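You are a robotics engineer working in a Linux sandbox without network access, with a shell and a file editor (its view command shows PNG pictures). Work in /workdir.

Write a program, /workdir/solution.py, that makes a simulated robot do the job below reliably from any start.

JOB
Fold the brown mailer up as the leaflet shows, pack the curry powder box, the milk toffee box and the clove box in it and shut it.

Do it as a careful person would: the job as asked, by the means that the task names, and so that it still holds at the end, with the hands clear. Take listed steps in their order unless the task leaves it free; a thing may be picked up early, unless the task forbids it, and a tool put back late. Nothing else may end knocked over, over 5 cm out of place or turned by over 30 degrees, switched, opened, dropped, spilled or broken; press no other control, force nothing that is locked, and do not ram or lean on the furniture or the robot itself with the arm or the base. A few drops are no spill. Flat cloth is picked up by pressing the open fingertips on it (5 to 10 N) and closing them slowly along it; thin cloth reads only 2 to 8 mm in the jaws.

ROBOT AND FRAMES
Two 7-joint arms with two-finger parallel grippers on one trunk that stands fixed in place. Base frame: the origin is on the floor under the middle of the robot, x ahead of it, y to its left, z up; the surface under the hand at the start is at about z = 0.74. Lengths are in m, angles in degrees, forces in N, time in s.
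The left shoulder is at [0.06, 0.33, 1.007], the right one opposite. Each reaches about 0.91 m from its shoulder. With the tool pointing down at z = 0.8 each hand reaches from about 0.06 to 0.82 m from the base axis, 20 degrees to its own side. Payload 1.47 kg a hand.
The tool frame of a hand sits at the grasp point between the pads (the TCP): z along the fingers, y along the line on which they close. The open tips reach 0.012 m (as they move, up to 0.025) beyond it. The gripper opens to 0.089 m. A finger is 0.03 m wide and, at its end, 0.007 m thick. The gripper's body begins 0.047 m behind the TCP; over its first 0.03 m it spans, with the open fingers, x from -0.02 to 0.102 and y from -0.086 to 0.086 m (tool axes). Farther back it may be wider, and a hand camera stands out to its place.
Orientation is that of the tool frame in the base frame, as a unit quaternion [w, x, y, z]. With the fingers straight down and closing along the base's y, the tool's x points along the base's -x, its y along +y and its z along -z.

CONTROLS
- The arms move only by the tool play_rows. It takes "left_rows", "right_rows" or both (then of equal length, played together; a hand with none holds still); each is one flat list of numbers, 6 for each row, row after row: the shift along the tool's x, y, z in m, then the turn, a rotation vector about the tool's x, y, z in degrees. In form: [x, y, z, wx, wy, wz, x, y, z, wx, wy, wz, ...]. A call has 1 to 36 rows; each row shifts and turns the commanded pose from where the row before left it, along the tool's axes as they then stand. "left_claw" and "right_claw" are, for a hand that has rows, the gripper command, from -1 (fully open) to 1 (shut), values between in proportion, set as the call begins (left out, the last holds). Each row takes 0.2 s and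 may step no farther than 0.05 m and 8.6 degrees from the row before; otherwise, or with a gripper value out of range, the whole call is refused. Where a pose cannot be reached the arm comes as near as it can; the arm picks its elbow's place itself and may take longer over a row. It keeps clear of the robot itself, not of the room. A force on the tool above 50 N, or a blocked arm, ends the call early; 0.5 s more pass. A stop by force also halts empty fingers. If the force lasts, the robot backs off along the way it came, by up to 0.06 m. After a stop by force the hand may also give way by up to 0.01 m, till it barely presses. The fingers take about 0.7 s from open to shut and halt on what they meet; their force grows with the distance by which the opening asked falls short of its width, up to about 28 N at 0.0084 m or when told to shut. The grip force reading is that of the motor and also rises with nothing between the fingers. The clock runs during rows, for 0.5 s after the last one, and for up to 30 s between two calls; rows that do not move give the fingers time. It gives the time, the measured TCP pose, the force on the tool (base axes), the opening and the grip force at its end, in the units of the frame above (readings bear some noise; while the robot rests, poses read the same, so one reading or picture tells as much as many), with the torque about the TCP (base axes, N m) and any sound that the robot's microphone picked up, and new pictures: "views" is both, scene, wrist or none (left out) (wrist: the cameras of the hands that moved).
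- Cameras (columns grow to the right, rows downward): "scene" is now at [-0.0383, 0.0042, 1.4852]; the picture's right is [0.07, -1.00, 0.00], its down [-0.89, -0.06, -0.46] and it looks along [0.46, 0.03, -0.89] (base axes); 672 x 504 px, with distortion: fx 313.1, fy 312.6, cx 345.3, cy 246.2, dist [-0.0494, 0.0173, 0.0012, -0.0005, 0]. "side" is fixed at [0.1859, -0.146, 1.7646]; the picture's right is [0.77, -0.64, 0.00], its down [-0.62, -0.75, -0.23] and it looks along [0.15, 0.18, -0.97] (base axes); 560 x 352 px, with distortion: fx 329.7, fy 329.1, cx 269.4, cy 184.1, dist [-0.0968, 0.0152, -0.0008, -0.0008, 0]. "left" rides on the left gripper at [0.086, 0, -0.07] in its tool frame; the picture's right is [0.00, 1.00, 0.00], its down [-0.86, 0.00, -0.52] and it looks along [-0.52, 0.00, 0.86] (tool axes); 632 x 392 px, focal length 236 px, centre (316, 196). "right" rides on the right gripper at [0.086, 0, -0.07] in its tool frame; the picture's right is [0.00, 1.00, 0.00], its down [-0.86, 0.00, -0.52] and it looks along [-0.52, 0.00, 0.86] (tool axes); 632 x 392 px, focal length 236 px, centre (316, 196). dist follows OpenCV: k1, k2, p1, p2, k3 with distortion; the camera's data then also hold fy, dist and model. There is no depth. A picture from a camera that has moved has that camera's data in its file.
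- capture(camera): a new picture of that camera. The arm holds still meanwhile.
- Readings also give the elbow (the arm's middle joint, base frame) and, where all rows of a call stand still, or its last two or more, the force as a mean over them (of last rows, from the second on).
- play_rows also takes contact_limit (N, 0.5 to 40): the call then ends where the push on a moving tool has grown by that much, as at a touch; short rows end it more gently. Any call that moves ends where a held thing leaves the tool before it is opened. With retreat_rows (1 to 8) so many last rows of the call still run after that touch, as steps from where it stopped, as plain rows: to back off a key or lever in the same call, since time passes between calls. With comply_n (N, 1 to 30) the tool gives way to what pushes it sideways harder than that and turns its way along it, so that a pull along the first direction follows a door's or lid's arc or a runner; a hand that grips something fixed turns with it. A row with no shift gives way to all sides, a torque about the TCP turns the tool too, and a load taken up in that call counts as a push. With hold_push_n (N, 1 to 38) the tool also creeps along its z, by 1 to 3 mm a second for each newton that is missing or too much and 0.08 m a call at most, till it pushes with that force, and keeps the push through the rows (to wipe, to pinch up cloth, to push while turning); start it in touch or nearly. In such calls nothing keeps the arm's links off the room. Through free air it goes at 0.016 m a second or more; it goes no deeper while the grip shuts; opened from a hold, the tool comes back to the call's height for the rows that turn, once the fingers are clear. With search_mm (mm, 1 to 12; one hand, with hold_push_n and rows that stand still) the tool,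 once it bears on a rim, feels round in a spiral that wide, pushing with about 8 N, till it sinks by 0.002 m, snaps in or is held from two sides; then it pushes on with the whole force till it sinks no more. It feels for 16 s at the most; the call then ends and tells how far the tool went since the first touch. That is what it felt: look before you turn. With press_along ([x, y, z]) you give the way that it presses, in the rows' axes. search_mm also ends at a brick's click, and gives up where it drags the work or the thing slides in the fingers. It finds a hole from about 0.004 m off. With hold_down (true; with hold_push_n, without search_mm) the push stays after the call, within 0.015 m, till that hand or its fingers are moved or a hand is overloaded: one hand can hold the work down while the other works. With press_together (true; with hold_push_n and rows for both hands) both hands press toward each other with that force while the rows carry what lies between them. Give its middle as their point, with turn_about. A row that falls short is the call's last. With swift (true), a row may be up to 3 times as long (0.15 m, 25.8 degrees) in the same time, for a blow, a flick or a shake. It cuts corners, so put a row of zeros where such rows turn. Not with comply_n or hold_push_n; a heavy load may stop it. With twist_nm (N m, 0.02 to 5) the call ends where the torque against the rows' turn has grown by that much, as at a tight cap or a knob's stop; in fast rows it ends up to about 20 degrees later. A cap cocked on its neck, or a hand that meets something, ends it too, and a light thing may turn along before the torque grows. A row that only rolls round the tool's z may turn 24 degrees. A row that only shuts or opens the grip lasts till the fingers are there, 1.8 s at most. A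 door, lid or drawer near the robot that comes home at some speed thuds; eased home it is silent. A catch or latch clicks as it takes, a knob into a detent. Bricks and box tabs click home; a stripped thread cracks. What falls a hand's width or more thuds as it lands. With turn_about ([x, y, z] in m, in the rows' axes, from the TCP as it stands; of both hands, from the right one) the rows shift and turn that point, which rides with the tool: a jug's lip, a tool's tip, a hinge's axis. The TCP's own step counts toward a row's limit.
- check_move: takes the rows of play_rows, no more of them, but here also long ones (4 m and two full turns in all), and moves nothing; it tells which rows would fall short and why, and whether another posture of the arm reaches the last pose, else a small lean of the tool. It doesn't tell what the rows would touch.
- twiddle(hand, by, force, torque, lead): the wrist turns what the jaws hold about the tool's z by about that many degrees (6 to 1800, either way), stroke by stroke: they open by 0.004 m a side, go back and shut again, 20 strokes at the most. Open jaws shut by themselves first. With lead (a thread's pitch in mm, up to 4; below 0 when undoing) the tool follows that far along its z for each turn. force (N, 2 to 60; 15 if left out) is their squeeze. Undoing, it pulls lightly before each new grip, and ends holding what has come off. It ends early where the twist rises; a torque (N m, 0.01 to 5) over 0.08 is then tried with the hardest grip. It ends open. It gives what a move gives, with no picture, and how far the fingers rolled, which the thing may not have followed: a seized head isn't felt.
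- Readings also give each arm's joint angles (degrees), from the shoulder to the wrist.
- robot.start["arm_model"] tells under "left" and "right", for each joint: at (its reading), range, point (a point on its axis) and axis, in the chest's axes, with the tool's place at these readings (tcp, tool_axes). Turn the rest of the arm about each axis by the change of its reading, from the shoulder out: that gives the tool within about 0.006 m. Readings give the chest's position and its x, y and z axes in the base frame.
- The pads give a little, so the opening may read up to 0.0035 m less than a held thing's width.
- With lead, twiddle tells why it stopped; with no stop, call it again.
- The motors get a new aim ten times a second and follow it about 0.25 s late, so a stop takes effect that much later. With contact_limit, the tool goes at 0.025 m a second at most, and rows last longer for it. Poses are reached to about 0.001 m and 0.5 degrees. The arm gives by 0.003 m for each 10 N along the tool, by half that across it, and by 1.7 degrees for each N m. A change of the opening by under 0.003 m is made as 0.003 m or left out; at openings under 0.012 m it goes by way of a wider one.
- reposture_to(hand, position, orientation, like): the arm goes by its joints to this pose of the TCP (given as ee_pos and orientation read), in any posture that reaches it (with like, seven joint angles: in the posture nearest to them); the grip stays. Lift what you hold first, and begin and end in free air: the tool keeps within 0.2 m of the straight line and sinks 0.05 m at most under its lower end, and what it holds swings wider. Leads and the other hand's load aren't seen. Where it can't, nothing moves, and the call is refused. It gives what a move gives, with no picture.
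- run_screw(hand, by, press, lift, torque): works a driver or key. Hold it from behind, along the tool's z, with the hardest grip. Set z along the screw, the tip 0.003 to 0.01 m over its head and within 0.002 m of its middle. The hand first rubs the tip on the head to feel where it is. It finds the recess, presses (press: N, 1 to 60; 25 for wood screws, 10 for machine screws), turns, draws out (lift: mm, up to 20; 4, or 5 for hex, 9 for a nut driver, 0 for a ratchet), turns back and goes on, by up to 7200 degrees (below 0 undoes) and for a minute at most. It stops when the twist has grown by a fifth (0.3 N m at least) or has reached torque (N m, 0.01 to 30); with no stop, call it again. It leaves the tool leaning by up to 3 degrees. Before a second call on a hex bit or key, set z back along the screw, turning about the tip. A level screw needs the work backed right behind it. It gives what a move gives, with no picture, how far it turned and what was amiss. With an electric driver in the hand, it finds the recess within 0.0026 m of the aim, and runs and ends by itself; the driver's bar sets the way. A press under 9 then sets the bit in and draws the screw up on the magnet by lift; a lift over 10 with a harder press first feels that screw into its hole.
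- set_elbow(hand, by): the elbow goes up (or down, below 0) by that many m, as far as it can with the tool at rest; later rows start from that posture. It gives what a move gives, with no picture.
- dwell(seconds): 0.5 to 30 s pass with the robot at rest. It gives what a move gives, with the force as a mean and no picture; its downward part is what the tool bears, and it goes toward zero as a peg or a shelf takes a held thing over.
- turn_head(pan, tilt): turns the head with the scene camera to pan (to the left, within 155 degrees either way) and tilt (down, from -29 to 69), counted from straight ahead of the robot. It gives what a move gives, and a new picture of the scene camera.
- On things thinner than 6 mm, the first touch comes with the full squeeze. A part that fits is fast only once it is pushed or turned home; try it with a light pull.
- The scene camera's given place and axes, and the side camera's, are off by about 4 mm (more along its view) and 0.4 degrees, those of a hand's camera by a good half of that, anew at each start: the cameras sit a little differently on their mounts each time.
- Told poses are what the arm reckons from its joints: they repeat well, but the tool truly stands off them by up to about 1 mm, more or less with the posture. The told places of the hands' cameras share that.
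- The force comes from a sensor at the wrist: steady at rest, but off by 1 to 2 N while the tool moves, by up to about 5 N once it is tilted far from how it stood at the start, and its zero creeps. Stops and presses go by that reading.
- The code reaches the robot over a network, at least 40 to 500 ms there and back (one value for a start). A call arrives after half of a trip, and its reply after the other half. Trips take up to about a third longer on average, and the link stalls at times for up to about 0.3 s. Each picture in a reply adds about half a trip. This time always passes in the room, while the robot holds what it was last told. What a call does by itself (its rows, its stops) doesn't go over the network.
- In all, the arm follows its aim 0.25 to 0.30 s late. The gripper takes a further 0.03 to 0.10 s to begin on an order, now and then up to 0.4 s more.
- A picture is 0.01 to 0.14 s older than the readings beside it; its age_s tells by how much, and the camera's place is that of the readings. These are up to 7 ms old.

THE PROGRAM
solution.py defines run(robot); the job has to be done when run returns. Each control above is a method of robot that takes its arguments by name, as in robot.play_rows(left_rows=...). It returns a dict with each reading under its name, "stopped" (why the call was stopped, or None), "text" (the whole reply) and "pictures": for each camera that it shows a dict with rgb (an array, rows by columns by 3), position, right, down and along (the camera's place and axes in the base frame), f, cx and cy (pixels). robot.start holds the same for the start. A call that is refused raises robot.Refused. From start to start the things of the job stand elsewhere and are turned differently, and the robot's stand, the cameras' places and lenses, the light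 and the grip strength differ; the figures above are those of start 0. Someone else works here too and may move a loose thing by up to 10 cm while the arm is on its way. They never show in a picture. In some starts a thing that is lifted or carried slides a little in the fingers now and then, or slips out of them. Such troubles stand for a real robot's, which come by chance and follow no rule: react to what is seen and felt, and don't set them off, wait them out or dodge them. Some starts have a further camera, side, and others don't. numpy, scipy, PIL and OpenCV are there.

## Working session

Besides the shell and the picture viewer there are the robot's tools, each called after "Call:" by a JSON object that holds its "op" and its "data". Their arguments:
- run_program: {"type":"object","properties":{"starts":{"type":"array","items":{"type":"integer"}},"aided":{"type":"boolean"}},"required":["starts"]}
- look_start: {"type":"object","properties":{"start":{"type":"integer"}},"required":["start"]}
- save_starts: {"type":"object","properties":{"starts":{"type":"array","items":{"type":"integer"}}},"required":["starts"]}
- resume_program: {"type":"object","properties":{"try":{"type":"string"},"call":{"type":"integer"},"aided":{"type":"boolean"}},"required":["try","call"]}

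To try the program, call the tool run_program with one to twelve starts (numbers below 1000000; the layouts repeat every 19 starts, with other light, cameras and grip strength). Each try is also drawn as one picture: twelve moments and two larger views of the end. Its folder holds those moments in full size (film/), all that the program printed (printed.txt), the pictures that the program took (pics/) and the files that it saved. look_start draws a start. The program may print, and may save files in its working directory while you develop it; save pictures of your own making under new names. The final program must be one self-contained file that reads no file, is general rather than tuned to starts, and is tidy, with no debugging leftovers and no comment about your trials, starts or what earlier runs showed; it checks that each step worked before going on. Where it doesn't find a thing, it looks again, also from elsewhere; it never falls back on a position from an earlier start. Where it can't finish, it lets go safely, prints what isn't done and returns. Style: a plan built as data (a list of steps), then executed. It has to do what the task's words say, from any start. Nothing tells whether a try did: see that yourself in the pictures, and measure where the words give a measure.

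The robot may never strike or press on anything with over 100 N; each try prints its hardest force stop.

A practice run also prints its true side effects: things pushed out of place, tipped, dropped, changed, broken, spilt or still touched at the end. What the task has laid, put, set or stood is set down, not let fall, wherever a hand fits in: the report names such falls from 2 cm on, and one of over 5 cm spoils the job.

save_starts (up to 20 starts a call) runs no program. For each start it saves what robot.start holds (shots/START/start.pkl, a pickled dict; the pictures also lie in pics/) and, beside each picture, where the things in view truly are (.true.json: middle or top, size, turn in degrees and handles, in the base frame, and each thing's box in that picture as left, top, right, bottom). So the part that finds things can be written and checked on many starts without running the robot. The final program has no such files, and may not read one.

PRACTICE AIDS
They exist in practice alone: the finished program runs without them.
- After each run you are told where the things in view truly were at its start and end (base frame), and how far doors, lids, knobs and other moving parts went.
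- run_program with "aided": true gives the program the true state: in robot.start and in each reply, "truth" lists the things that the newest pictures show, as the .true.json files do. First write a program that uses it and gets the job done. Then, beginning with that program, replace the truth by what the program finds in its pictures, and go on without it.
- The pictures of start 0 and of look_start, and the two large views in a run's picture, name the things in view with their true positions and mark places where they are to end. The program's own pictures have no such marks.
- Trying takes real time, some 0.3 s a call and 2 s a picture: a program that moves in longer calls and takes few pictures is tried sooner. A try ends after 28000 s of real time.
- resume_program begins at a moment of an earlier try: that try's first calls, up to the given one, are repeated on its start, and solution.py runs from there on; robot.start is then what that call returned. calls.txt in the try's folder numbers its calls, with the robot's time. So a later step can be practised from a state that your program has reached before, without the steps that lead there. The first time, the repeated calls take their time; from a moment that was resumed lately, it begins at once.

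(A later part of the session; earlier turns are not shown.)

```bash
cd /workdir && ls src keep tools dev && wc -l src/*.py && cat tools/b.sh tools/r.sh tools/o.sh
```

```text
dev:
boxlog.py
chk.py
drive.py
e1.py
e10.py
e11.py
e12.py
e13.py
e14.py
e15.py
e16.py
e17.py
e18.py
e19.py
e2.py
e20.py
e21.py
e3.py
e4.py
e5.py
e6.py
e7.py
e8.py
e9.py
fold.py
hook.py
inject.py
lib0.py
lib1.py
lidtrace.py
shut.py
trace.py
x1.py
x2.py
x3.py
x4.py

keep:
solution_066.py
solution_070.py
solution_080.py
src_065
src_066
src_069
src_070
src_080

src:
a_geometry.py
b_vision.py
c_arms.py
d_table.py
e_job.py
f_fold.py
g_shut.py
h_check.py
i_plan.py

tools:
b.sh
caps.py
clear.py
col.py
geo.py
grasps.py
grip.py
held.py
j.py
joints.py
jplot.py
kin.py
l.sh
lint.py
mkcheck.py
mock.py
mont.py
o.sh
pic.py
places.py
r.sh
r2.sh
rig.py
s.sh
scan.py
scan2.py
simall.py
simarm.py
sing.py
smoke.py
sub.py
sum.sh
swept.py
swiv.py
t1.py
t2.py
t3.py
t4.py
t5.py
t6.py
t7.py
t8.py
tab.py
top.py
tray.py
turns.py
  156 src/a_geometry.py
  246 src/b_vision.py
  214 src/c_arms.py
  125 src/d_table.py
  183 src/e_job.py
  396 src/f_fold.py
  259 src/g_shut.py
   80 src/h_check.py
   83 src/i_plan.py
 1742 total
cd /workdir; cat src/*.py "$@" > solution.py; python3 -m py_compile solution.py
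# usage: r.sh run start step [until] : build solution.py that resumes at this step of that run
cd /workdir; python3 - "$@" <<'PY'
import sys,glob,base64,zlib,pickle,os,re
run=[r for r in glob.glob(f'runs/{int(sys.argv[1]):03d}_*') if re.search(r'start%s(\D|$)'%sys.argv[2],r)][0]; z=open(f'{run}/state_{int(sys.argv[3]):02d}.z','rb').read()
src=''.join(open(f).read() for f in sorted(glob.glob('src/*.py'))+['dev/hook.py','dev/drive.py'])
until=sys.argv[4] if len(sys.argv)>4 else '99'
src=src.replace('#RESUME_HERE',f"RESUME='{base64.b64encode(z).decode()}'; UNTIL={until}")
open('solution.py','w').write(src); compile(src,'s','exec')
print('try',os.path.basename(run),'call',pickle.loads(zlib.decompress(z))['n'],len(z))
PY
# usage: o.sh RUNNO : outcome and snags of each start
cd /workdir; for r in runs/$1_*; do echo "--- ${r#runs/}"; grep -h "^== [A-Z]\|^!!" $r/log.txt | sed 's/the force on the tool changed by as much as was asked.*@/TOUCH @/; s/; the commanded pose.*@/ @/; s/stopped in row//; s/ [lr]\(I\|O\|Top\|FE\|BE\)=[0-9]*//g' | cut -c1-140; done
```

```bash
cd /workdir && cat src/c_arms.py src/e_job.py
```

```text
# ---------------------------------------------------------------- arms

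# Postures in which the arms work clear of their joints' limits, named by where the elbow is.
POSTURES = {
    LEFT: {"up": [46, -41, -44, 120, -27, 92, -170], "out": [68, -58, -49, 118, -41, 104, -155]},
    RIGHT: {"in": [-32, -30, 54, 112, 24, 86, -165], "out": [-54, 50, 122, 110, -41, 99, -108]},
}


def attitude(azimuth, lean_x, lean_y):
    """The tool's axes. A hand's pose is [x, y, z, azimuth, lean x, lean y].

    The azimuth is that of the camera's side of the hand, and the lean is the way in which the top
    of the hand is tipped from upright.
    """
    tipped = Rotation.from_rotvec([-lean_y, lean_x, 0], degrees=True).as_matrix()
    return tipped @ about_z(azimuth) @ np.diag([1.0, -1, -1])


def finger_reach(gap):
    """How far the fingertips stand out beyond the tool's centre at this opening."""
    return np.sqrt(55 ** 2 - (gap / 2 - 9) ** 2) - 29.4


class Slipped(Snag):
    """What the hand carried has left the fingers."""


class Hand:
    def __init__(self, arms, side):
        self.arms, self.side, self.name, self.camera = arms, side, SIDE_NAME[side], Camera()
        self.aim, self.posture = np.array([0, 0, 0, -180.0 * side, 0, 0]), None
        self.resync()
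        self.gap = self.opening()

    def reading(self, key):
        return self.arms.reply[f"{self.name}_{key}"]

    def opening(self):
        return 1000 * self.reading("finger_gap")

    def measured(self):
        axes = Rotation.from_quat(np.roll(self.reading("orientation"), -1)).as_matrix()
        up = -axes[:, 2]
        lean = up[:2] / max(np.hypot(*up[:2]), 1e-9) * np.degrees(np.arccos(np.clip(up[2], -1, 1)))
        level = attitude(0, *lean).T @ axes
        azimuth = self.aim[3] + wrapped(np.degrees(np.arctan2(-level[1, 0], level[0, 0])) - self.aim[3])
        return np.array([*(1000 * np.array(self.reading("ee_pos"))), azimuth, *lean])

    def resync(self):
        self.aim = self.measured()

    def tip(self, frame, at=(0, 0, 0)):
        pose = self.measured()
        return frame.from_base(pose[:3] + attitude(*pose[3:]) @ np.add(at, [0, 0, finger_reach(self.opening())]))

    def force(self, frame):
        mean = self.arms.reply.get(f"{self.name}_mean force", self.reading("contact_force"))
        return np.array(mean) @ frame.axes

    def shifted(self, frame, *step):
        return self.aim + [*(frame.axes @ step), 0, 0, 0]

    def go(self, *poses, gap=None, **options):
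        """Move through the poses, or stay; True if a touch ended the move."""
        return self.arms.play({self: poses}, {} if gap is None else {self: gap}, **options)

    def push(self, force, direction, *poses, **options):
        """Keep up a push in a direction of the base frame while moving through the poses."""
        along = attitude(*self.aim[3:]).T @ direction / np.linalg.norm(direction)
        self.go(*poses, hold_push_n=force, press_along=along.tolist(), exact=False, **options)
        self.resync()

    def bear_down(self, force, rest=8):
        self.push(force, [0, 0, -1], rest=rest, hold_down=True)

    def rise(self, height):
        self.resync()
        self.go(self.aim + [0, 0, 8, 0, 0, 0], self.aim + [0, 0, height, 0, 0, 0], step=20, exact=False)
        self.resync()

    def strayed(self):
        """Whether the arm of the upright hand has drifted out of its posture."""
        return bool(self.posture) and np.any(
            abs(np.subtract(self.reading("joint angles"), self.posture))[[2, 4, 5]] > [60, 16, 70])

    def reposture(self, pose):
        """Take up the posture at this pose; an arm that finds no way there stays as it is."""
        turn = np.roll(Rotation.from_matrix(attitude(*pose[3:])).as_quat(), 1)
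        with contextlib.suppress(self.arms.robot.Refused):
            self.arms.call("reposture_to", hand=self.name, position=(pose[:3] / 1000).tolist(),
                           orientation=turn.tolist(), like=self.posture)
            self.aim = pose
        self.resync()

    def keep_elbow(self, lowest=-1, highest=1):
        """Bring the elbow between these heights (m) over the shoulder."""
        height = self.reading("elbow")[2] - self.arms.reply["chest position"][2]
        by = np.clip(height, lowest, highest) - height
        if abs(by) > 0.01:
            self.arms.call("set_elbow", hand=self.name, by=float(by))

    def brace(self):
        """Move the elbow: the left one down, as on top it makes a push unsteady; the right one up, off the neck."""
        self.keep_elbow(*((-1, 0.145) if self.side == LEFT else (0.26, 1)))

    def swing_round(self, pose):
        """Turn the upright hand a long way to this pose, by halves, so that the elbow does not sink meanwhile."""
        for share in (0.6, 0.5, 1):
            self.go(self.aim + share * (pose - self.aim))
            self.brace()

    def release(self, gap):
        """Stop bearing down, then open the fingers."""
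        load = self.reading("contact_force")[2]
        if load > 6:
            self.go(self.aim + [0, 0, 0.27 * load, 0, 0, 0], step=3, exact=False)
        self.go(gap=gap, rest=3, exact=False)
        self.resync()


class Stance:
    """Makes the poses that put the point `at` of a hand (tool axes, from between its tips) on places in a frame."""

    def __init__(self, hand, frame, azimuth, lean=(0, 0), at=(0, 0, 0), gap=0):
        self.hand, self.frame = hand, frame
        self.usual = {"azimuth": azimuth, "lean": lean, "at": at, "gap": gap}

    def __call__(self, *place, **changes):
        azimuth, lean, at, gap = (self.usual | changes).values()
        angles = [azimuth + self.frame.yaw, *(self.frame.axes[:2, :2] @ lean)]
        centre = self.frame.to_base(place) - attitude(*angles) @ np.add(at, [0, 0, finger_reach(gap)])
        return np.array([*centre, *angles])


class Arms:
    MOST_ROWS = 36

    def __init__(self, robot):
        self.robot, self.reply, self.clicks = robot, robot.start, 0
        self.hands = {side: Hand(self, side) for side in (LEFT, RIGHT)}

    def call(self, control, **arguments):
        self.reply = getattr(self.robot, control)(**arguments)
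        self.clicks += (self.reply.get("heard") or "").count("click")

    def dwell(self, seconds):
        self.call("dwell", seconds=seconds)

    @staticmethod
    def paths(goals, step, turn, rest):
        """For each hand the poses after each row, all hands passing their goals together."""
        paths = {hand: [hand.aim] for hand in goals}
        for index in range(max(map(len, goals.values()))):
            legs = {hand: (paths[hand][-1], poses[min(index, len(poses) - 1)] if len(poses) else hand.aim)
                    for hand, poses in goals.items()}
            rows = 1
            for a, b in legs.values():
                angle = np.degrees(Rotation.from_matrix(attitude(*a[3:]).T @ attitude(*b[3:])).magnitude())
                angle = max(angle, np.linalg.norm(b[3:] - a[3:]))
                rows = max(rows, int(np.ceil(max(np.linalg.norm(b[:3] - a[:3]) / step, angle / turn) - 1e-6)))
            for hand, (a, b) in legs.items():
                paths[hand] += list(np.linspace(a, b, rows + 1)[1:])
        return {hand: path[1:] + path[-1:] * max(rest, len(path) == 1) for hand, path in paths.items()}

    def play(self, goals, gaps=None, step=40, turn=8, rest=0, touch=None, guard=None, carrying=False,
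             exact=True, **options):
        """Move the hands through their goals in rows of at most step and turn, then rest for some rows.

        The move ends at a push of `touch` newtons and gives True; a push of `guard` newtons is a snag.
        """
        for hand, poses in goals.items():
            unloaded = np.linalg.norm(hand.reading("contact_force")) < 3.5
            if len(poses) and unloaded and np.linalg.norm((hand.measured() - hand.aim)[:3]) > 1.8:
                hand.resync()
        paths = self.paths(goals, step, turn, rest)
        if touch or guard:
            options["contact_limit"] = touch or guard
        for hand, gap in (gaps or {}).items():
            hand.gap = gap
            options[f"{hand.name}_claw"] = float(np.interp(gap, [0, 17.5, 44.5, 88.9], [1, 0.6, 0, -1]))
        first, done, restarts = next(iter(paths)), 0, 0
        while done < len(paths[first]):
            for hand, path in paths.items():
                rows = []
                for pose in path[done:done + self.MOST_ROWS]:
                    axes = attitude(*hand.aim[3:])
                    rows += (axes.T @ (pose - hand.aim)[:3] / 1000).tolist()
                    rows += Rotation.from_matrix(axes.T @ attitude(*pose[3:])).as_rotvec(degrees=True).tolist()
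                    hand.aim = pose
                options[f"{hand.name}_rows"] = rows
            self.call("play_rows", **options)
            stopped = self.reply["stopped"]
            if not stopped:
                done += self.MOST_ROWS
                continue
            for hand in paths:
                hand.resync()
            if touch and "as much as" in stopped:
                return True
            if "held thing" not in stopped or restarts == 4:
                raise Snag(stopped)
            if carrying:
                raise Slipped(stopped)
            restarts += 1
            done += int(np.argmin(np.linalg.norm(paths[first][done:done + self.MOST_ROWS] - first.aim, axis=1)))
        for hand in paths:
            miss = hand.measured() - hand.aim
            if exact and (np.linalg.norm(miss[:3]) > 10 or np.linalg.norm(miss[3:]) > 6):
                hand.resync()
                raise Snag(f"the {hand.name} hand did not get where it was sent")
        return False


# ---------------------------------------------------------------- what is known of the job, and looking

WORK_AREA = np.array([400.0, 100, 740])
CARD = 2.9
HIGH = 270


class Job:
    def __init__(self, robot):
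        self.robot, self.arms = robot, Arms(robot)
        self.hands = self.arms.hands
        self.left, self.right = self.hands[LEFT], self.hands[RIGHT]
        self.head, self.mailer = Camera(), Body(mailer_panels(), CARD, WORK_AREA[2])
        self.table, self.boxes, self.packed, self.lost = None, {}, [], False

    @property
    def frame(self):
        return self.mailer.frame

    def note(self, folds):
        self.mailer = self.mailer.changed(folds)

    def view(self, hand):
        return View(self.robot.capture(camera=hand.name)["pictures"][hand.name], hand.camera, self.frame.origin)

    def head_views(self):
        """Pictures from the head: as it stands, then turned to and fro."""
        yield View(self.robot.capture(camera="scene")["pictures"]["scene"], self.head, WORK_AREA)
        for pan, tilt in ((10, 60), (35, 58), (-20, 58), (10, 45)):
            yield View(self.robot.turn_head(pan=pan, tilt=tilt)["pictures"]["scene"], self.head, WORK_AREA)

    def perch_pose(self, hand, height=200):
        """Where a hand waits and looks from: beside the tray, clear of the lid and of the other hand."""
        return Stance(hand, self.frame, -180 * hand.side - self.frame.yaw)(-20, 150 * hand.side, height)

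    def aside_pose(self, hand, beyond=0):
        return Stance(hand, Frame(*self.frame.origin, 0), -180 * hand.side)(0, (270 + beyond) * hand.side, 320)

    def perch(self, hand, *by_way_of, height=200):
        """Take a hand that is clear of the work to its perch, turning it only once it is up there."""
        goal, last = self.perch_pose(hand, height), by_way_of[-1] if by_way_of else hand.aim
        if not (by_way_of or hand.gap or hand.strayed()) and np.linalg.norm(goal - last) < 8:
            return
        hand.go(*by_way_of, np.array([*goal[:2], max(goal[2], last[2]), last[3], 0, 0]), gap=0, exact=False)
        if hand.strayed():
            hand.go(np.array([*self.aside_pose(hand)[:3], *hand.aim[3:]]), exact=False)
            hand.reposture(self.aside_pose(hand))
        if np.linalg.norm(goal - hand.aim) > 3:
            hand.go(goal, exact=False)

    def let_go(self):
        """Free both hands from whatever they are at: back along the fingers, then up above everything."""
        self.lost = True
        for hand in sorted(self.hands.values(), key=lambda each: np.linalg.norm(each.reading("contact_force"))):
            hand.resync()
            if hand.tip(self.frame)[2] < 235:
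                gripping = hand.opening() > hand.gap + 0.8
                hand.release(min(hand.opening() + 16 * gripping, 88))
                back = hand.aim - [*(70 * attitude(*hand.aim[3:])[:, 2]), 0, 0, 0]
                hand.go(back, step=10, exact=False)
                hand.rise(max(HIGH - hand.tip(self.frame)[2], 8))
            self.perch(hand, height=HIGH)

    def stand_aside(self, *hands, beyond=0):
        goals = {hand: self.aside_pose(hand, beyond) for hand in hands or self.hands.values()}
        self.arms.play({hand: [np.array([*hand.aim[:2], goal[2], *hand.aim[3:]]), goal]
                        for hand, goal in goals.items()}, exact=False)

    def search(self, middle, span, yaws):
        """Find the mailer roughly, from the head."""
        best = (0.35, None)
        for view in self.head_views():
            best = max(best, search(self.mailer, view, middle, span, yaws), key=lambda trial: trial[0])
            if best[0] > 0.6:
                break
        if best[1] is None:
            raise Snag("the mailer is not to be seen")
        self.mailer = best[1]

    def fitted(self, view, mailer, doubtful):
        unsure = mailer.above(75) + mailer.family(doubtful)
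        spread = {"x": 10, "y": 10, "yaw": 4} | {name: 4 for name in mailer.above(10) if name not in unsure}
        return fit(mailer, [view], spread, leave_out=unsure)

    def locate(self, hand, doubtful=()):
        """Find the mailer exactly from where a hand is now. Gives the view, and how far off the mailer was."""
        view, before = self.view(hand), self.mailer.place
        found = self.fitted(view, self.mailer, doubtful)
        if found.support < 0.7:
            rough = search(self.mailer, view, self.frame.origin, 130, self.frame.yaw + np.arange(-40, 41, 4))[1]
            found = max(found, self.fitted(view, rough, doubtful), key=lambda trial: trial.support)
        if found.support < 0.5 or max(found.doubt["x"], found.doubt["y"]) > 3.5:
            raise Snag("the mailer does not look as it should")
        self.mailer = self.mailer.moved(found.body.place)
        return view, np.linalg.norm((self.mailer.place - before) * [1, 1, 2])

    def look(self, hand, height=200, doubtful=()):
        """Find the mailer from the hand's perch; failing that from higher up, and then from the head."""
        failures = 0
        for _ in range(6):
            high = self.lost
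            self.perch(hand, height=HIGH if high else height)
            try:
                view, off = self.locate(hand, doubtful)
                self.lost = False
                if off < 25 and (failures or not high):
                    return view
            except Snag:
                failures, self.lost = failures + 1, True
                if failures == 2:
                    self.stand_aside()
                    self.search(self.frame.origin, 220, self.frame.yaw + np.arange(-60, 61, 5))
        raise Snag("the mailer does not look as it should")

    def confirm(self, hand):
        """Find the mailer once a hand is committed to it; a jump means that the hand stands wrong."""
        view, off = self.locate(hand)
        if off > 15:
            raise Snag("the mailer has moved")
        return view

    def gauge(self, views, choices):
        """Note the choice of folds that explains the card in the views best; it takes clear signs to beat the first."""
        scores = np.zeros(len(choices))
        for view in views:
            masks = np.array([view.silhouette(self.mailer.changed(folds)) for folds in choices])
            change = masks - masks[0]
            scores += np.sum(change * (view.card - 0.5 * view.lit) - 0.1 * abs(change), (1, 2))
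        scores[0] += 25
        self.note(choices[scores.argmax()])

    def update_boxes(self, view):
        """Note where this view shows the boxes that are still to be packed, and give their names."""
        found = {}
        for name in BOXES.keys() - self.packed:
            middle = self.boxes[name].frame.origin if name in self.boxes else self.frame.origin
            found[name] = find_box(name, view, self.mailer, middle, 150 if name in self.boxes else 550)
        self.boxes |= {name: box for name, box in found.items() if box}
        return [name for name, box in found.items() if box]

    def seek_box(self, name):
        """Find a box afresh: from the right hand's perch, then from elsewhere."""
        if name in self.update_boxes(self.look(self.right)):
            return
        self.boxes.pop(name, None)
        for hand, azimuth, u, v in ((self.right, 90, 40, -230), (self.right, 0, 60, -280), (self.right, 150, -40, -330),
                                    (self.right, 0, 100, -120), (self.left, -90, 0, 170)):
            hand.go(self.perch_pose(hand, HIGH), Stance(hand, self.frame, azimuth)(u, v, HIGH), gap=88.9, exact=False)
            seen = self.update_boxes(self.view(hand))
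            self.perch(hand)
            if name in seen:
                return
        raise Snag(f"the {name} is not to be seen")


def survey(job):
    """Find the blank, feel the table's height, true up the hands' cameras on the blank and map the table."""
    job.search(WORK_AREA, 320, range(-180, 180, 5))
    job.stand_aside()
    job.look(job.left)
    probe = Stance(job.left, job.frame, -180 - job.frame.yaw)
    job.left.go(probe(20, 40, 200), probe(20, 40, 45))
    if not job.left.go(probe(20, 40, -30), step=3, touch=2):
        raise Snag("no table was felt under the blank")
    job.note({"z": job.frame.origin[2] + job.left.tip(job.frame)[2] - CARD + 0.2})
    job.left.rise(200)
    level, views = Frame(*job.frame.to_base([60, 0, 0]), 0), []
    for side, hand in job.hands.items():
        shots, across = [], 40 if side == LEFT else -110
        for azimuth, ahead, height in ((180, -60, 300), (90, 0, 250), (0, 30, 220)):
            hand.go(Stance(hand, level, -azimuth * side)(ahead, across, height), gap=88.9, rest=1, exact=False)
            shots.append(job.view(hand))
        hand.go(Stance(hand, level, -180 * side)(-60, 270 * side, 320), gap=0, exact=False)
        found = fit(job.mailer, shots, {"x": 20, "y": 20, "yaw": 5}, camera=hand.camera)
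        if found.support < 0.8:
            hand.camera.mount = np.zeros(6)
            raise Snag("the views of the blank do not agree")
        job.mailer, views = found.body, views + shots
    for view in views:
        job.update_boxes(view)
    job.table = Table(views, job.mailer, job.boxes.values())
```

```bash
cd /workdir && cat src/f_fold.py
```

```text
# ---------------------------------------------------------------- folding the tray

NEAR_EDGE = (-15, 0, 0)
CAMERA_EDGE = (15, 0, 0)
EAR_IN = 55
FINGER = np.array([(x, y * half, z) for x in (-15, 15) for y in (-1, 1) for half, z in ((6.5, 0), (12, -10))])


class Lever:
    """A hand at work on one wall: x points out from the floor's middle and y along the crease."""

    def __init__(self, hand, frame, heading, turn, gap):
        self.hand, self.frame, self.turn, self.gap = hand, frame.turned(heading), turn, gap
        self.flip = np.array([cos(turn), cos(turn), 1])
        self.inward = -self.frame.axes[:, 0]

    def __call__(self, x, y, z, lean=(0, 0), spin=0, at=NEAR_EDGE):
        return Stance(self.hand, self.frame, self.turn + spin, lean, self.flip * at, self.gap)(x, y, z)

    def tip(self, at=NEAR_EDGE):
        return self.hand.tip(self.frame, self.flip * at)

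    def force(self):
        return self.hand.force(self.frame)


def outer_face(hinge, along, angle):
    """The point (x, z) on the outside of a wall that stands at this angle."""
    return np.array([hinge + along * cos(angle) + 1.5 * sin(angle), 1.5 + along * sin(angle) - 1.5 * cos(angle)])


def pin(hand, stance, u, v, force, z=0):
    """Set the fingertips on card that lies at this height, ease into the push and leave them pressing."""
    hand.go(stance(u, v, z + 40), step=25)
    hand.go(stance(u, v, z + 13), step=10)
    if not hand.go(stance(u, v, z - 4), step=3, touch=3):
        raise Snag("there is no card under the holding hand")
    hand.go(hand.aim - [0, 0, 0.35 * force, 0, 0, 0], step=1, rest=2, touch=0.6 * force, exact=False)
    hand.bear_down(force, rest=6)


def pry(lever, edge, y, force, lift, strides):
    """Walk two fingers in turn up the cut edge of flat card, pressing on it, until both are under it."""
    hand, half = lever.hand, lever.gap / 2 + 3.5

    def corner(finger):
        return -15, finger * half, 0

    def on(finger, x, z, roll, spin):
        return lever(x, y - finger * half, z, (0, roll * finger), -spin * finger, corner(finger))

    hand.go(on(1, edge + 8, 32, 0, 4), gap=lever.gap, rest=1, step=25)
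    hand.go(on(1, edge + 8, 6, 0, 4), step=5, guard=4)
    on_table = hand.go(on(1, edge + 8, -2.5, 0, 4), step=3, touch=2, exact=False)
    low = lever.tip(corner(1))[2] + 0.6 if on_table else 0.8
    hand.go(on(1, edge + 7, low, 0, 4))
    if not hand.go(on(1, edge - 8, low, 0, 4), step=2, touch=2):
        raise Snag("the card's edge was not felt")
    hand.push(force, lever.inward, rest=4)
    roll, finger = np.degrees(np.arcsin(lift / (lever.gap + 10))), 1
    for _ in range(strides):
        x = lever.tip(corner(finger))[0]
        hand.push(force, lever.inward, on(finger, x, low + lift, roll, 4), on(finger, x, low + lift, roll, 0),
                  on(-finger, x, low + 0.3, -roll, 4), step=1, turn=1.5)
        finger = -finger
    x = lever.tip(corner(finger))[0]
    hand.push(force, lever.inward, on(finger, x, low + 1, 0, 4), on(finger, x, low + 1, 0, 0), step=1.5, turn=2)


def lift_edge(lever, y, length, angles, forces):
    """Raise the edge that leans on the fingers through these angles about its crease, keeping a light push on it."""
    for before, angle, force in zip(angles, angles[1:], forces):
        x, z = lever.tip()[::2] + outer_face(0, length, angle) - outer_face(0, length, before)
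        lever.hand.push(force, lever.inward, lever(x, y, z), step=1 + length / 120)


def raise_front_wall(job):
    holder, hand, y = job.left, job.right, 42
    job.look(hand)
    stance = Stance(holder, Frame(*job.frame.to_base([28, 20, 0]), min(job.frame.yaw, 0)), 0, (8, 35))
    job.perch(holder)
    holder.go(stance(4, 100, 200, lean=(0, 0)), stance(4, 0, 100))
    holder.keep_elbow(lowest=0.27)
    pin(holder, stance, 0, 0, 26)
    job.confirm(hand)
    lever = Lever(hand, job.frame, 180, 0, 40)
    hand.go(lever(125, 130, 130), lever(125, y, 60), gap=lever.gap)
    pry(lever, 117, y, 6, lift=6, strides=3)
    lift_edge(lever, y, 60.5, (15, 30, 45, 58), (5, 5, 5))

    def against(angle):
        x, z = outer_face(52, 52, angle)
        return lever(x, y, z)

    hand.go(lever(outer_face(52, 60.5, 70)[0], y, 46), *map(against, range(90, 151, 10)), step=5, rest=2)
    job.arms.dwell(6)
    hand.go(*map(against, range(140, 89, -10)), lever(85, y, 50), lever(90, y, 75), step=8)
    job.perch(hand, lever(90, 140, 100))
    holder.rise(100)
    job.perch(holder)


def footprint(job):
    """The zones that the mailer itself takes up on the table."""
    zones = []
    for corners in job.mailer.corners().values():
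        low, high = job.frame.from_base(corners).min(0), job.frame.from_base(corners).max(0)
        if low[2] < 20 and min(high[:2] - low[:2]) > 20:
            zones.append(Zone((low[0], high[0]), (low[1], high[1]), Table.HEIGHTS[0]))
    return zones


def make_room(job, needs, shunned):
    """Draw the mailer along by one of its walls if a piece of work needs it elsewhere."""
    for _ in range(3):
        job.update_boxes(job.look(job.right))
        goal = job.table.best_place(job.mailer.place, needs, footprint(job), job.boxes.values(), shunned)
        if goal is None:
            return
        hand, other = (job.left, job.right) if job.mailer.state["left wall"] > 85 else (job.right, job.left)
        job.stand_aside(other, beyond=max(other.side * (goal - job.mailer.place)[1], 0))
        if hand is job.left:
            job.look(hand)
            u, lean = (-30, -14) if job.mailer.state["left wing"] else (-10, -10)
            grip = grip_side_wall(job, LEFT, u, 30, lean)
        else:
            grip = grip_front_wall(job)
        places = np.linspace(job.mailer.place, goal, 6)[1:]
        hand.go(*(grip(job.mailer.moved(place).frame) for place in places), step=10, turn=3, rest=2)
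        job.mailer = job.mailer.moved(goal)
        hand.release(32)
        hand.rise(110)
        job.look(hand)
        if np.linalg.norm((job.mailer.place - goal) * [1, 1, 2]) < 15:
            return


def grip_front_wall(job):
    """The right hand takes hold of the front wall. Gives the grip's pose for any frame."""
    hand = job.right

    def grip(frame, z=28):
        return Stance(hand, frame, 90, (0, -10))(-59, -40, z)

    hand.go(grip(job.frame, 160), grip(job.frame, 80), gap=34)
    hand.go(grip(job.frame), step=5, guard=4)
    grasp(hand, 1, 6)
    return grip


def grasp(hand, least, most, *poses):
    hand.go(*poses, gap=0, rest=5)
    if not least - 1 < hand.opening() < most:
        raise Snag(f"the {hand.name} fingers shut to {hand.opening():.0f} mm, not on what they should")


def raise_back_wall(job):
    """Lift the back wall by the far end of the lid, then crease it from behind."""
    holder, hand, y, hinge, length = job.right, job.left, -35, 55, 224.3
    job.look(holder)
    stance = Stance(holder, job.frame, -90, (0, -24), CAMERA_EDGE, gap=60)
    holder.swing_round(stance(-10, -176, 200, lean=(0, 0)))
    holder.go(stance(-10, -176, 130), gap=60)
    pin(holder, stance, -10, -176, 30)
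    job.perch(hand)
    job.confirm(hand)
    lever, angle = Lever(hand, job.frame, 0, -180, 40), job.mailer.state["back wall"]

    def under_edge(angle, below, away=0):
        return lever(hinge + length * cos(angle) + away, y, length * sin(angle) - below)

    def behind(angle, along, spin=180):
        x, z = outer_face(hinge, along, angle)
        return lever(x + 15, y, z, spin=spin, at=(0, 0, 0))

    above = max(200, length * sin(angle) + 45)
    hand.go(lever(-20, 165, above), lever(hinge + length * cos(angle) + 20, y, above), gap=lever.gap)
    if angle < 10:
        pry(lever, 281, y, 3, lift=11, strides=3)
    else:
        hand.go(under_edge(angle, 22, 20), step=10)
    below = 14
    if angle < 45:
        angles = np.linspace(max(angle, 7), 45, 6)
        lift_edge(lever, y, length, [angles[0] - 0.5, *angles], np.interp(angles, [14, 30], [3, 4.5]))
        angle = np.degrees(np.arccos(np.clip((lever.tip()[0] - hinge) / length, 0, 1)))
        below = length * sin(angle) - lever.tip()[2]
    angles = np.linspace(angle + 5, 85, 7)
    hand.go(*map(under_edge, angles, np.interp(angles, [65, 85], [below, 14])), step=6, rest=3)
    hand.go(*(behind(angle, 205, 0) for angle in (95, 105, 115)), step=12)
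    hand.go(behind(120, 205), gap=0)
    hand.go(behind(122, 150), behind(120, 100), behind(80, 85), behind(75, 52), step=10)
    hand.go(*(behind(angle, 52) for angle in (95, 110, 120, 130, 138)), step=4, rest=2)
    hand.push(11, lever.frame.axes @ [-sin(140), 0, cos(140)], rest=36)
    clear = Stance(hand, job.frame, 0)
    hand.go(*(behind(angle, 52) for angle in (140, 125, 115)), clear(75, y, 50, lean=(5, 0)),
            clear(130, y, 55, lean=(5, 0)), step=10)
    job.perch(hand, clear(130, y, 265))
    holder.rise(130)
    job.perch(holder)


def fold_ear(job, side, end):
    """Push an ear of the back wall (end 1) or the front wall (end -1) well past square, so that it stays in."""
    hand, angles = job.hands[side], [-12, 0, 30, 40, 60, 90, 110, 130]

    def against(angle, away=0):
        if end < 0:
            azimuth, lean = (-135, (0, 8)) if side == LEFT else (-45, (-10, -10))
        else:
            azimuth = side * np.interp(angle, angles, [-15, 5, 5, 15, 20, 30, 30, 30])
            lean = (np.interp(angle, angles, [-32, -26, -26, -24, -22, -20, -22, -16]),
                    side * np.interp(angle, angles, [36, 38, 38, 35, 35, 35, 38, 42]))
        corners = FINGER @ attitude(azimuth, *lean).T
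        along = np.array([-end * sin(angle), side * cos(angle), 0])
        normal = np.array([end * cos(angle), side * sin(angle), 0])
        corner = corners[np.argmin(corners @ normal)]
        out = np.interp(angle, [60, 80], [45, 41]) if end > 0 else 39
        place = ([end * 57.5, side * 92.4, 7 - corners[:, 2].min()]
                 + along * (out - 0.7 * corner @ along) + normal * (1.5 + away - corner @ normal))
        return Stance(hand, job.frame, azimuth, lean)(*place)

    ready = against(-12, 6)
    outside = [ready + [*(job.frame.axes @ [0, side * out, up]), 0, 0, 0] for out, up in ((70, 130), (30, 25))]
    hand.go(np.array([*job.perch_pose(hand)[:3], ready[3], 0, 0]), outside[0], gap=0)
    hand.go(outside[1], step=25)
    hand.go(ready, step=8)
    hand.go(*map(against, (0, 15, 30, 45, 60, 75, 90, 105, 120, 130, 138)), step=6, rest=2)
    job.arms.dwell(5)
    hand.go(*map(against, (125, 110, 95, 80)), against(68, 4), step=8)
    hand.go(hand.shifted(job.frame, -25 * (end > 0), 60 * side, 80), step=20)
    job.perch(hand)


def fold_ears(job, side):
    holder, hand = job.hands[-side], job.hands[side]
    job.look(holder)
    azimuth, lean, u, v = (-180, (-5, 4), -30, 40) if holder.side == LEFT else (-90, (-5, -12), -4, -55)
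    stance = Stance(holder, job.frame, azimuth, lean, CAMERA_EDGE)
    job.perch(hand)
    holder.swing_round(stance(-40, 130 * holder.side, 200))
    holder.go(stance(u, v, 90))
    pin(holder, stance, u, v, 25)
    job.confirm(hand)
    for end, name in ((1, "back"), (-1, "front")):
        if job.mailer.state[f"{hand.name} {name} ear"] < EAR_IN:
            fold_ear(job, side, end)
    holder.rise(80)
    job.perch(holder)


def hold_front_wall(job):
    """The right hand holds the front wall upright and the floor down."""
    hand = job.right
    stance = Stance(hand, job.frame, -90, (0, -6), CAMERA_EDGE)
    hand.brace()
    hand.go(stance(-60, -55, max(hand.tip(job.frame)[2], 100)), stance(-60, -55, 80), gap=34)
    hand.go(stance(-60, -55, 40), stance(-56.5, -55, 8), step=10)
    grasp(hand, 1, 6, stance(-56.5, -55, 6))
    hand.bear_down(22, rest=12)


def grip_side_wall(job, side, u, z, lean):
    """The hand of this side takes hold of its finished wall. Gives the grip's pose for any frame."""
    hand = job.hands[side]

    def grip(frame, height=z):
        return Stance(hand, frame, -180 * side, (lean, 0))(u, side * 92.3, height)

    hand.go(grip(job.frame, 130) + [*job.frame.axes @ [-20, 0, 0], 0, 0, 0], grip(job.frame, 80), gap=30)
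    hand.go(grip(job.frame), step=10, guard=8)
    grasp(hand, 7, 13)
    return grip


def let_go_of_wall(hand):
    hand.release(30)
    hand.rise(100)


def lining_face(angle, along, wall):
    """The point (v, z) on the outside of the lining, when it has turned this far down from upright."""
    return np.array([95.8 - 7 * sin(wall) - along * sin(angle) + 1.5 * cos(angle),
                     62.4 + 7 * cos(wall) + along * cos(angle) + 1.5 * sin(angle)])


def astride(job, side):
    """Makes poses of a hand over its side wall, from the place (v, z) of its inner finger and the opening."""
    stance = Stance(job.hands[side], job.frame, -180 * side, (-8, 0))
    return lambda v, z, gap=0: stance(-2, side * (v + gap / 2), z, gap=gap)


def lift_side_wall(job, side):
    """Raise a side wall and turn its lining over the ears until it lies level."""
    hand, over = job.hands[side], astride(job, side)
    lever, hinge = Lever(hand, job.frame, 90 * side, -180 * side, 52), 97
    raised = job.mailer.state[f"{hand.name} wall"]

    def under_edge(angle, away=0):
        angle = max(angle, raised - 10)
        return lever(hinge + 126 * cos(angle) + away, 0, 127 * sin(angle), at=(-15, 0, -21),
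                     lean=(np.interp(angle, [10, 18, 40, 68], [0, 35, 35, 0]), 0))

    if job.mailer.state[f"{hand.name} ridge"]:
        # A wall that has sprung back with its lining turned over only needs stroking in again.
        hand.go(over(165, 200), over(165, 90), gap=0)
        hand.go(over(135, 82), over(112, 76), over(92, 72), over(75, 66), step=4, rest=2)
        return
    hand.go(lever(170, 0, 200), lever(232, 0, 130), gap=lever.gap)
    if raised < 10:
        pry(lever, 224.5, 0, 3.5, lift=9, strides=3)
        hinge = lever.tip()[0] - 124.5
    else:
        hand.go(under_edge(12, 20), step=10)
    for angles in ((12, 14, 16, 18), (24, 30), (40, 50, 60, 68)):
        hand.go(*map(under_edge, angles), step=6, turn=5, rest=2)
    x, _, z = lever.tip()
    hand.go(*(Stance(hand, job.frame, -side * (90 + spin), (-8 * spin / 90, 0))(
        -2, side * (x + 15 * cos(spin) + 12 * sin(spin)), z) for spin in range(0, 91, 15)), gap=0, step=8)
    hand.go(over(135, 95), over(116, 92), step=6)
    hand.go(*(over(*lining_face(angle, 21, max(angle - 12, angle / 2)) + [6.5, 1]) for angle in (15, 35, 55, 75, 90)),
            step=4, rest=2)


def lock_side_wall(job, side):
    """Straddle the wall, bring its lining down inside, squeeze it in and press its tabs into the floor."""
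    hand, over, clicks = job.hands[side], astride(job, side), job.arms.clicks
    hand.go(over(70, 73), step=4, rest=2)
    for gap in (14, 25, 36, 47, 57, 66):
        hand.go(over(70 - 0.06 * gap, 73, gap), gap=gap, step=8)
    idle, out = hand.force(job.frame), 0

    def leaning():
        """How much farther out the wall stands, by its push on the outer finger."""
        return np.clip(0.4 * (side * (hand.force(job.frame) - idle)[1] - 1), 0, 3)

    hand.go(over(56, 66, 66), over(50, 57, 66), step=4, rest=2)
    hand.go(over(50, 54, 57), gap=57, step=4, rest=2)
    for angle, along in ((115, 43), (130, 45), (143, 49), (153, 52), (160, 52)):
        v, z = lining_face(angle, along, 88) + [0, 1]
        hand.go(over(v + out, z, 99.5 - v), gap=99.5 - v, step=4, rest=2)
        out += leaning()
    for gap in (23, 17, 11, 0, 0, 0, 0):
        z += np.clip(0.4 * (hand.force(job.frame)[2] + 1), 0, 3)
        hand.go(over(98 + out - max(gap, 10), z, max(gap, 10)), gap=gap, step=2, rest=3)
        out += leaning()
        if hand.opening() < 10.2:
            break
    hand.release(24)
    hand.go(over(80.3 + out, 85, 24), step=10, exact=False)
    hand.go(over(91.5 + out, 80), gap=0, rest=3)
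    hand.go(over(91.5 + out, 58), step=3, touch=3)
    hand.push(24 if job.arms.clicks < clicks + 2 else 12, [0, 0, -1], rest=12)
    hand.rise(70)


def fold_left_wall(job):
    """The first side wall closes only while the front wall and the back wall are held upright."""
    holder, hand = job.right, job.left
    job.look(holder)
    job.perch(hand)
    holder.swing_round(Stance(holder, job.frame, -90)(-40, -130, 200))
    hold_front_wall(job)
    job.confirm(hand)
    lift_side_wall(job, LEFT)
    let_go_of_wall(holder)
    behind = Stance(holder, job.frame, -90, (0, -22))
    round_lid = [behind(-60, -70, 130), behind(-30, -160, 200), behind(165, -160, 200), behind(165, -55, 200)]
    holder.go(*round_lid, gap=0)
    holder.go(behind(47, -55, 200), step=10, rest=2)
    hand.go(astride(job, LEFT)(74, 64), step=2, rest=2)
    holder.go(behind(110, -55, 200), step=15)
    holder.go(*reversed(round_lid))
    hold_front_wall(job)
    lock_side_wall(job, LEFT)
    job.perch(hand)
    let_go_of_wall(holder)
    job.perch(holder)


def fold_right_wall(job):
    holder, hand = job.left, job.right
    job.look(holder)
    holder.brace()
    grip_side_wall(job, LEFT, -4, 11, -10)
    holder.bear_down(20, rest=12)
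    job.perch(hand)
    job.confirm(hand)
    lift_side_wall(job, RIGHT)
    hand.go(astride(job, RIGHT)(74, 64), step=2, rest=2)
    lock_side_wall(job, RIGHT)
    job.perch(hand)
    let_go_of_wall(holder)
    job.perch(holder)
```

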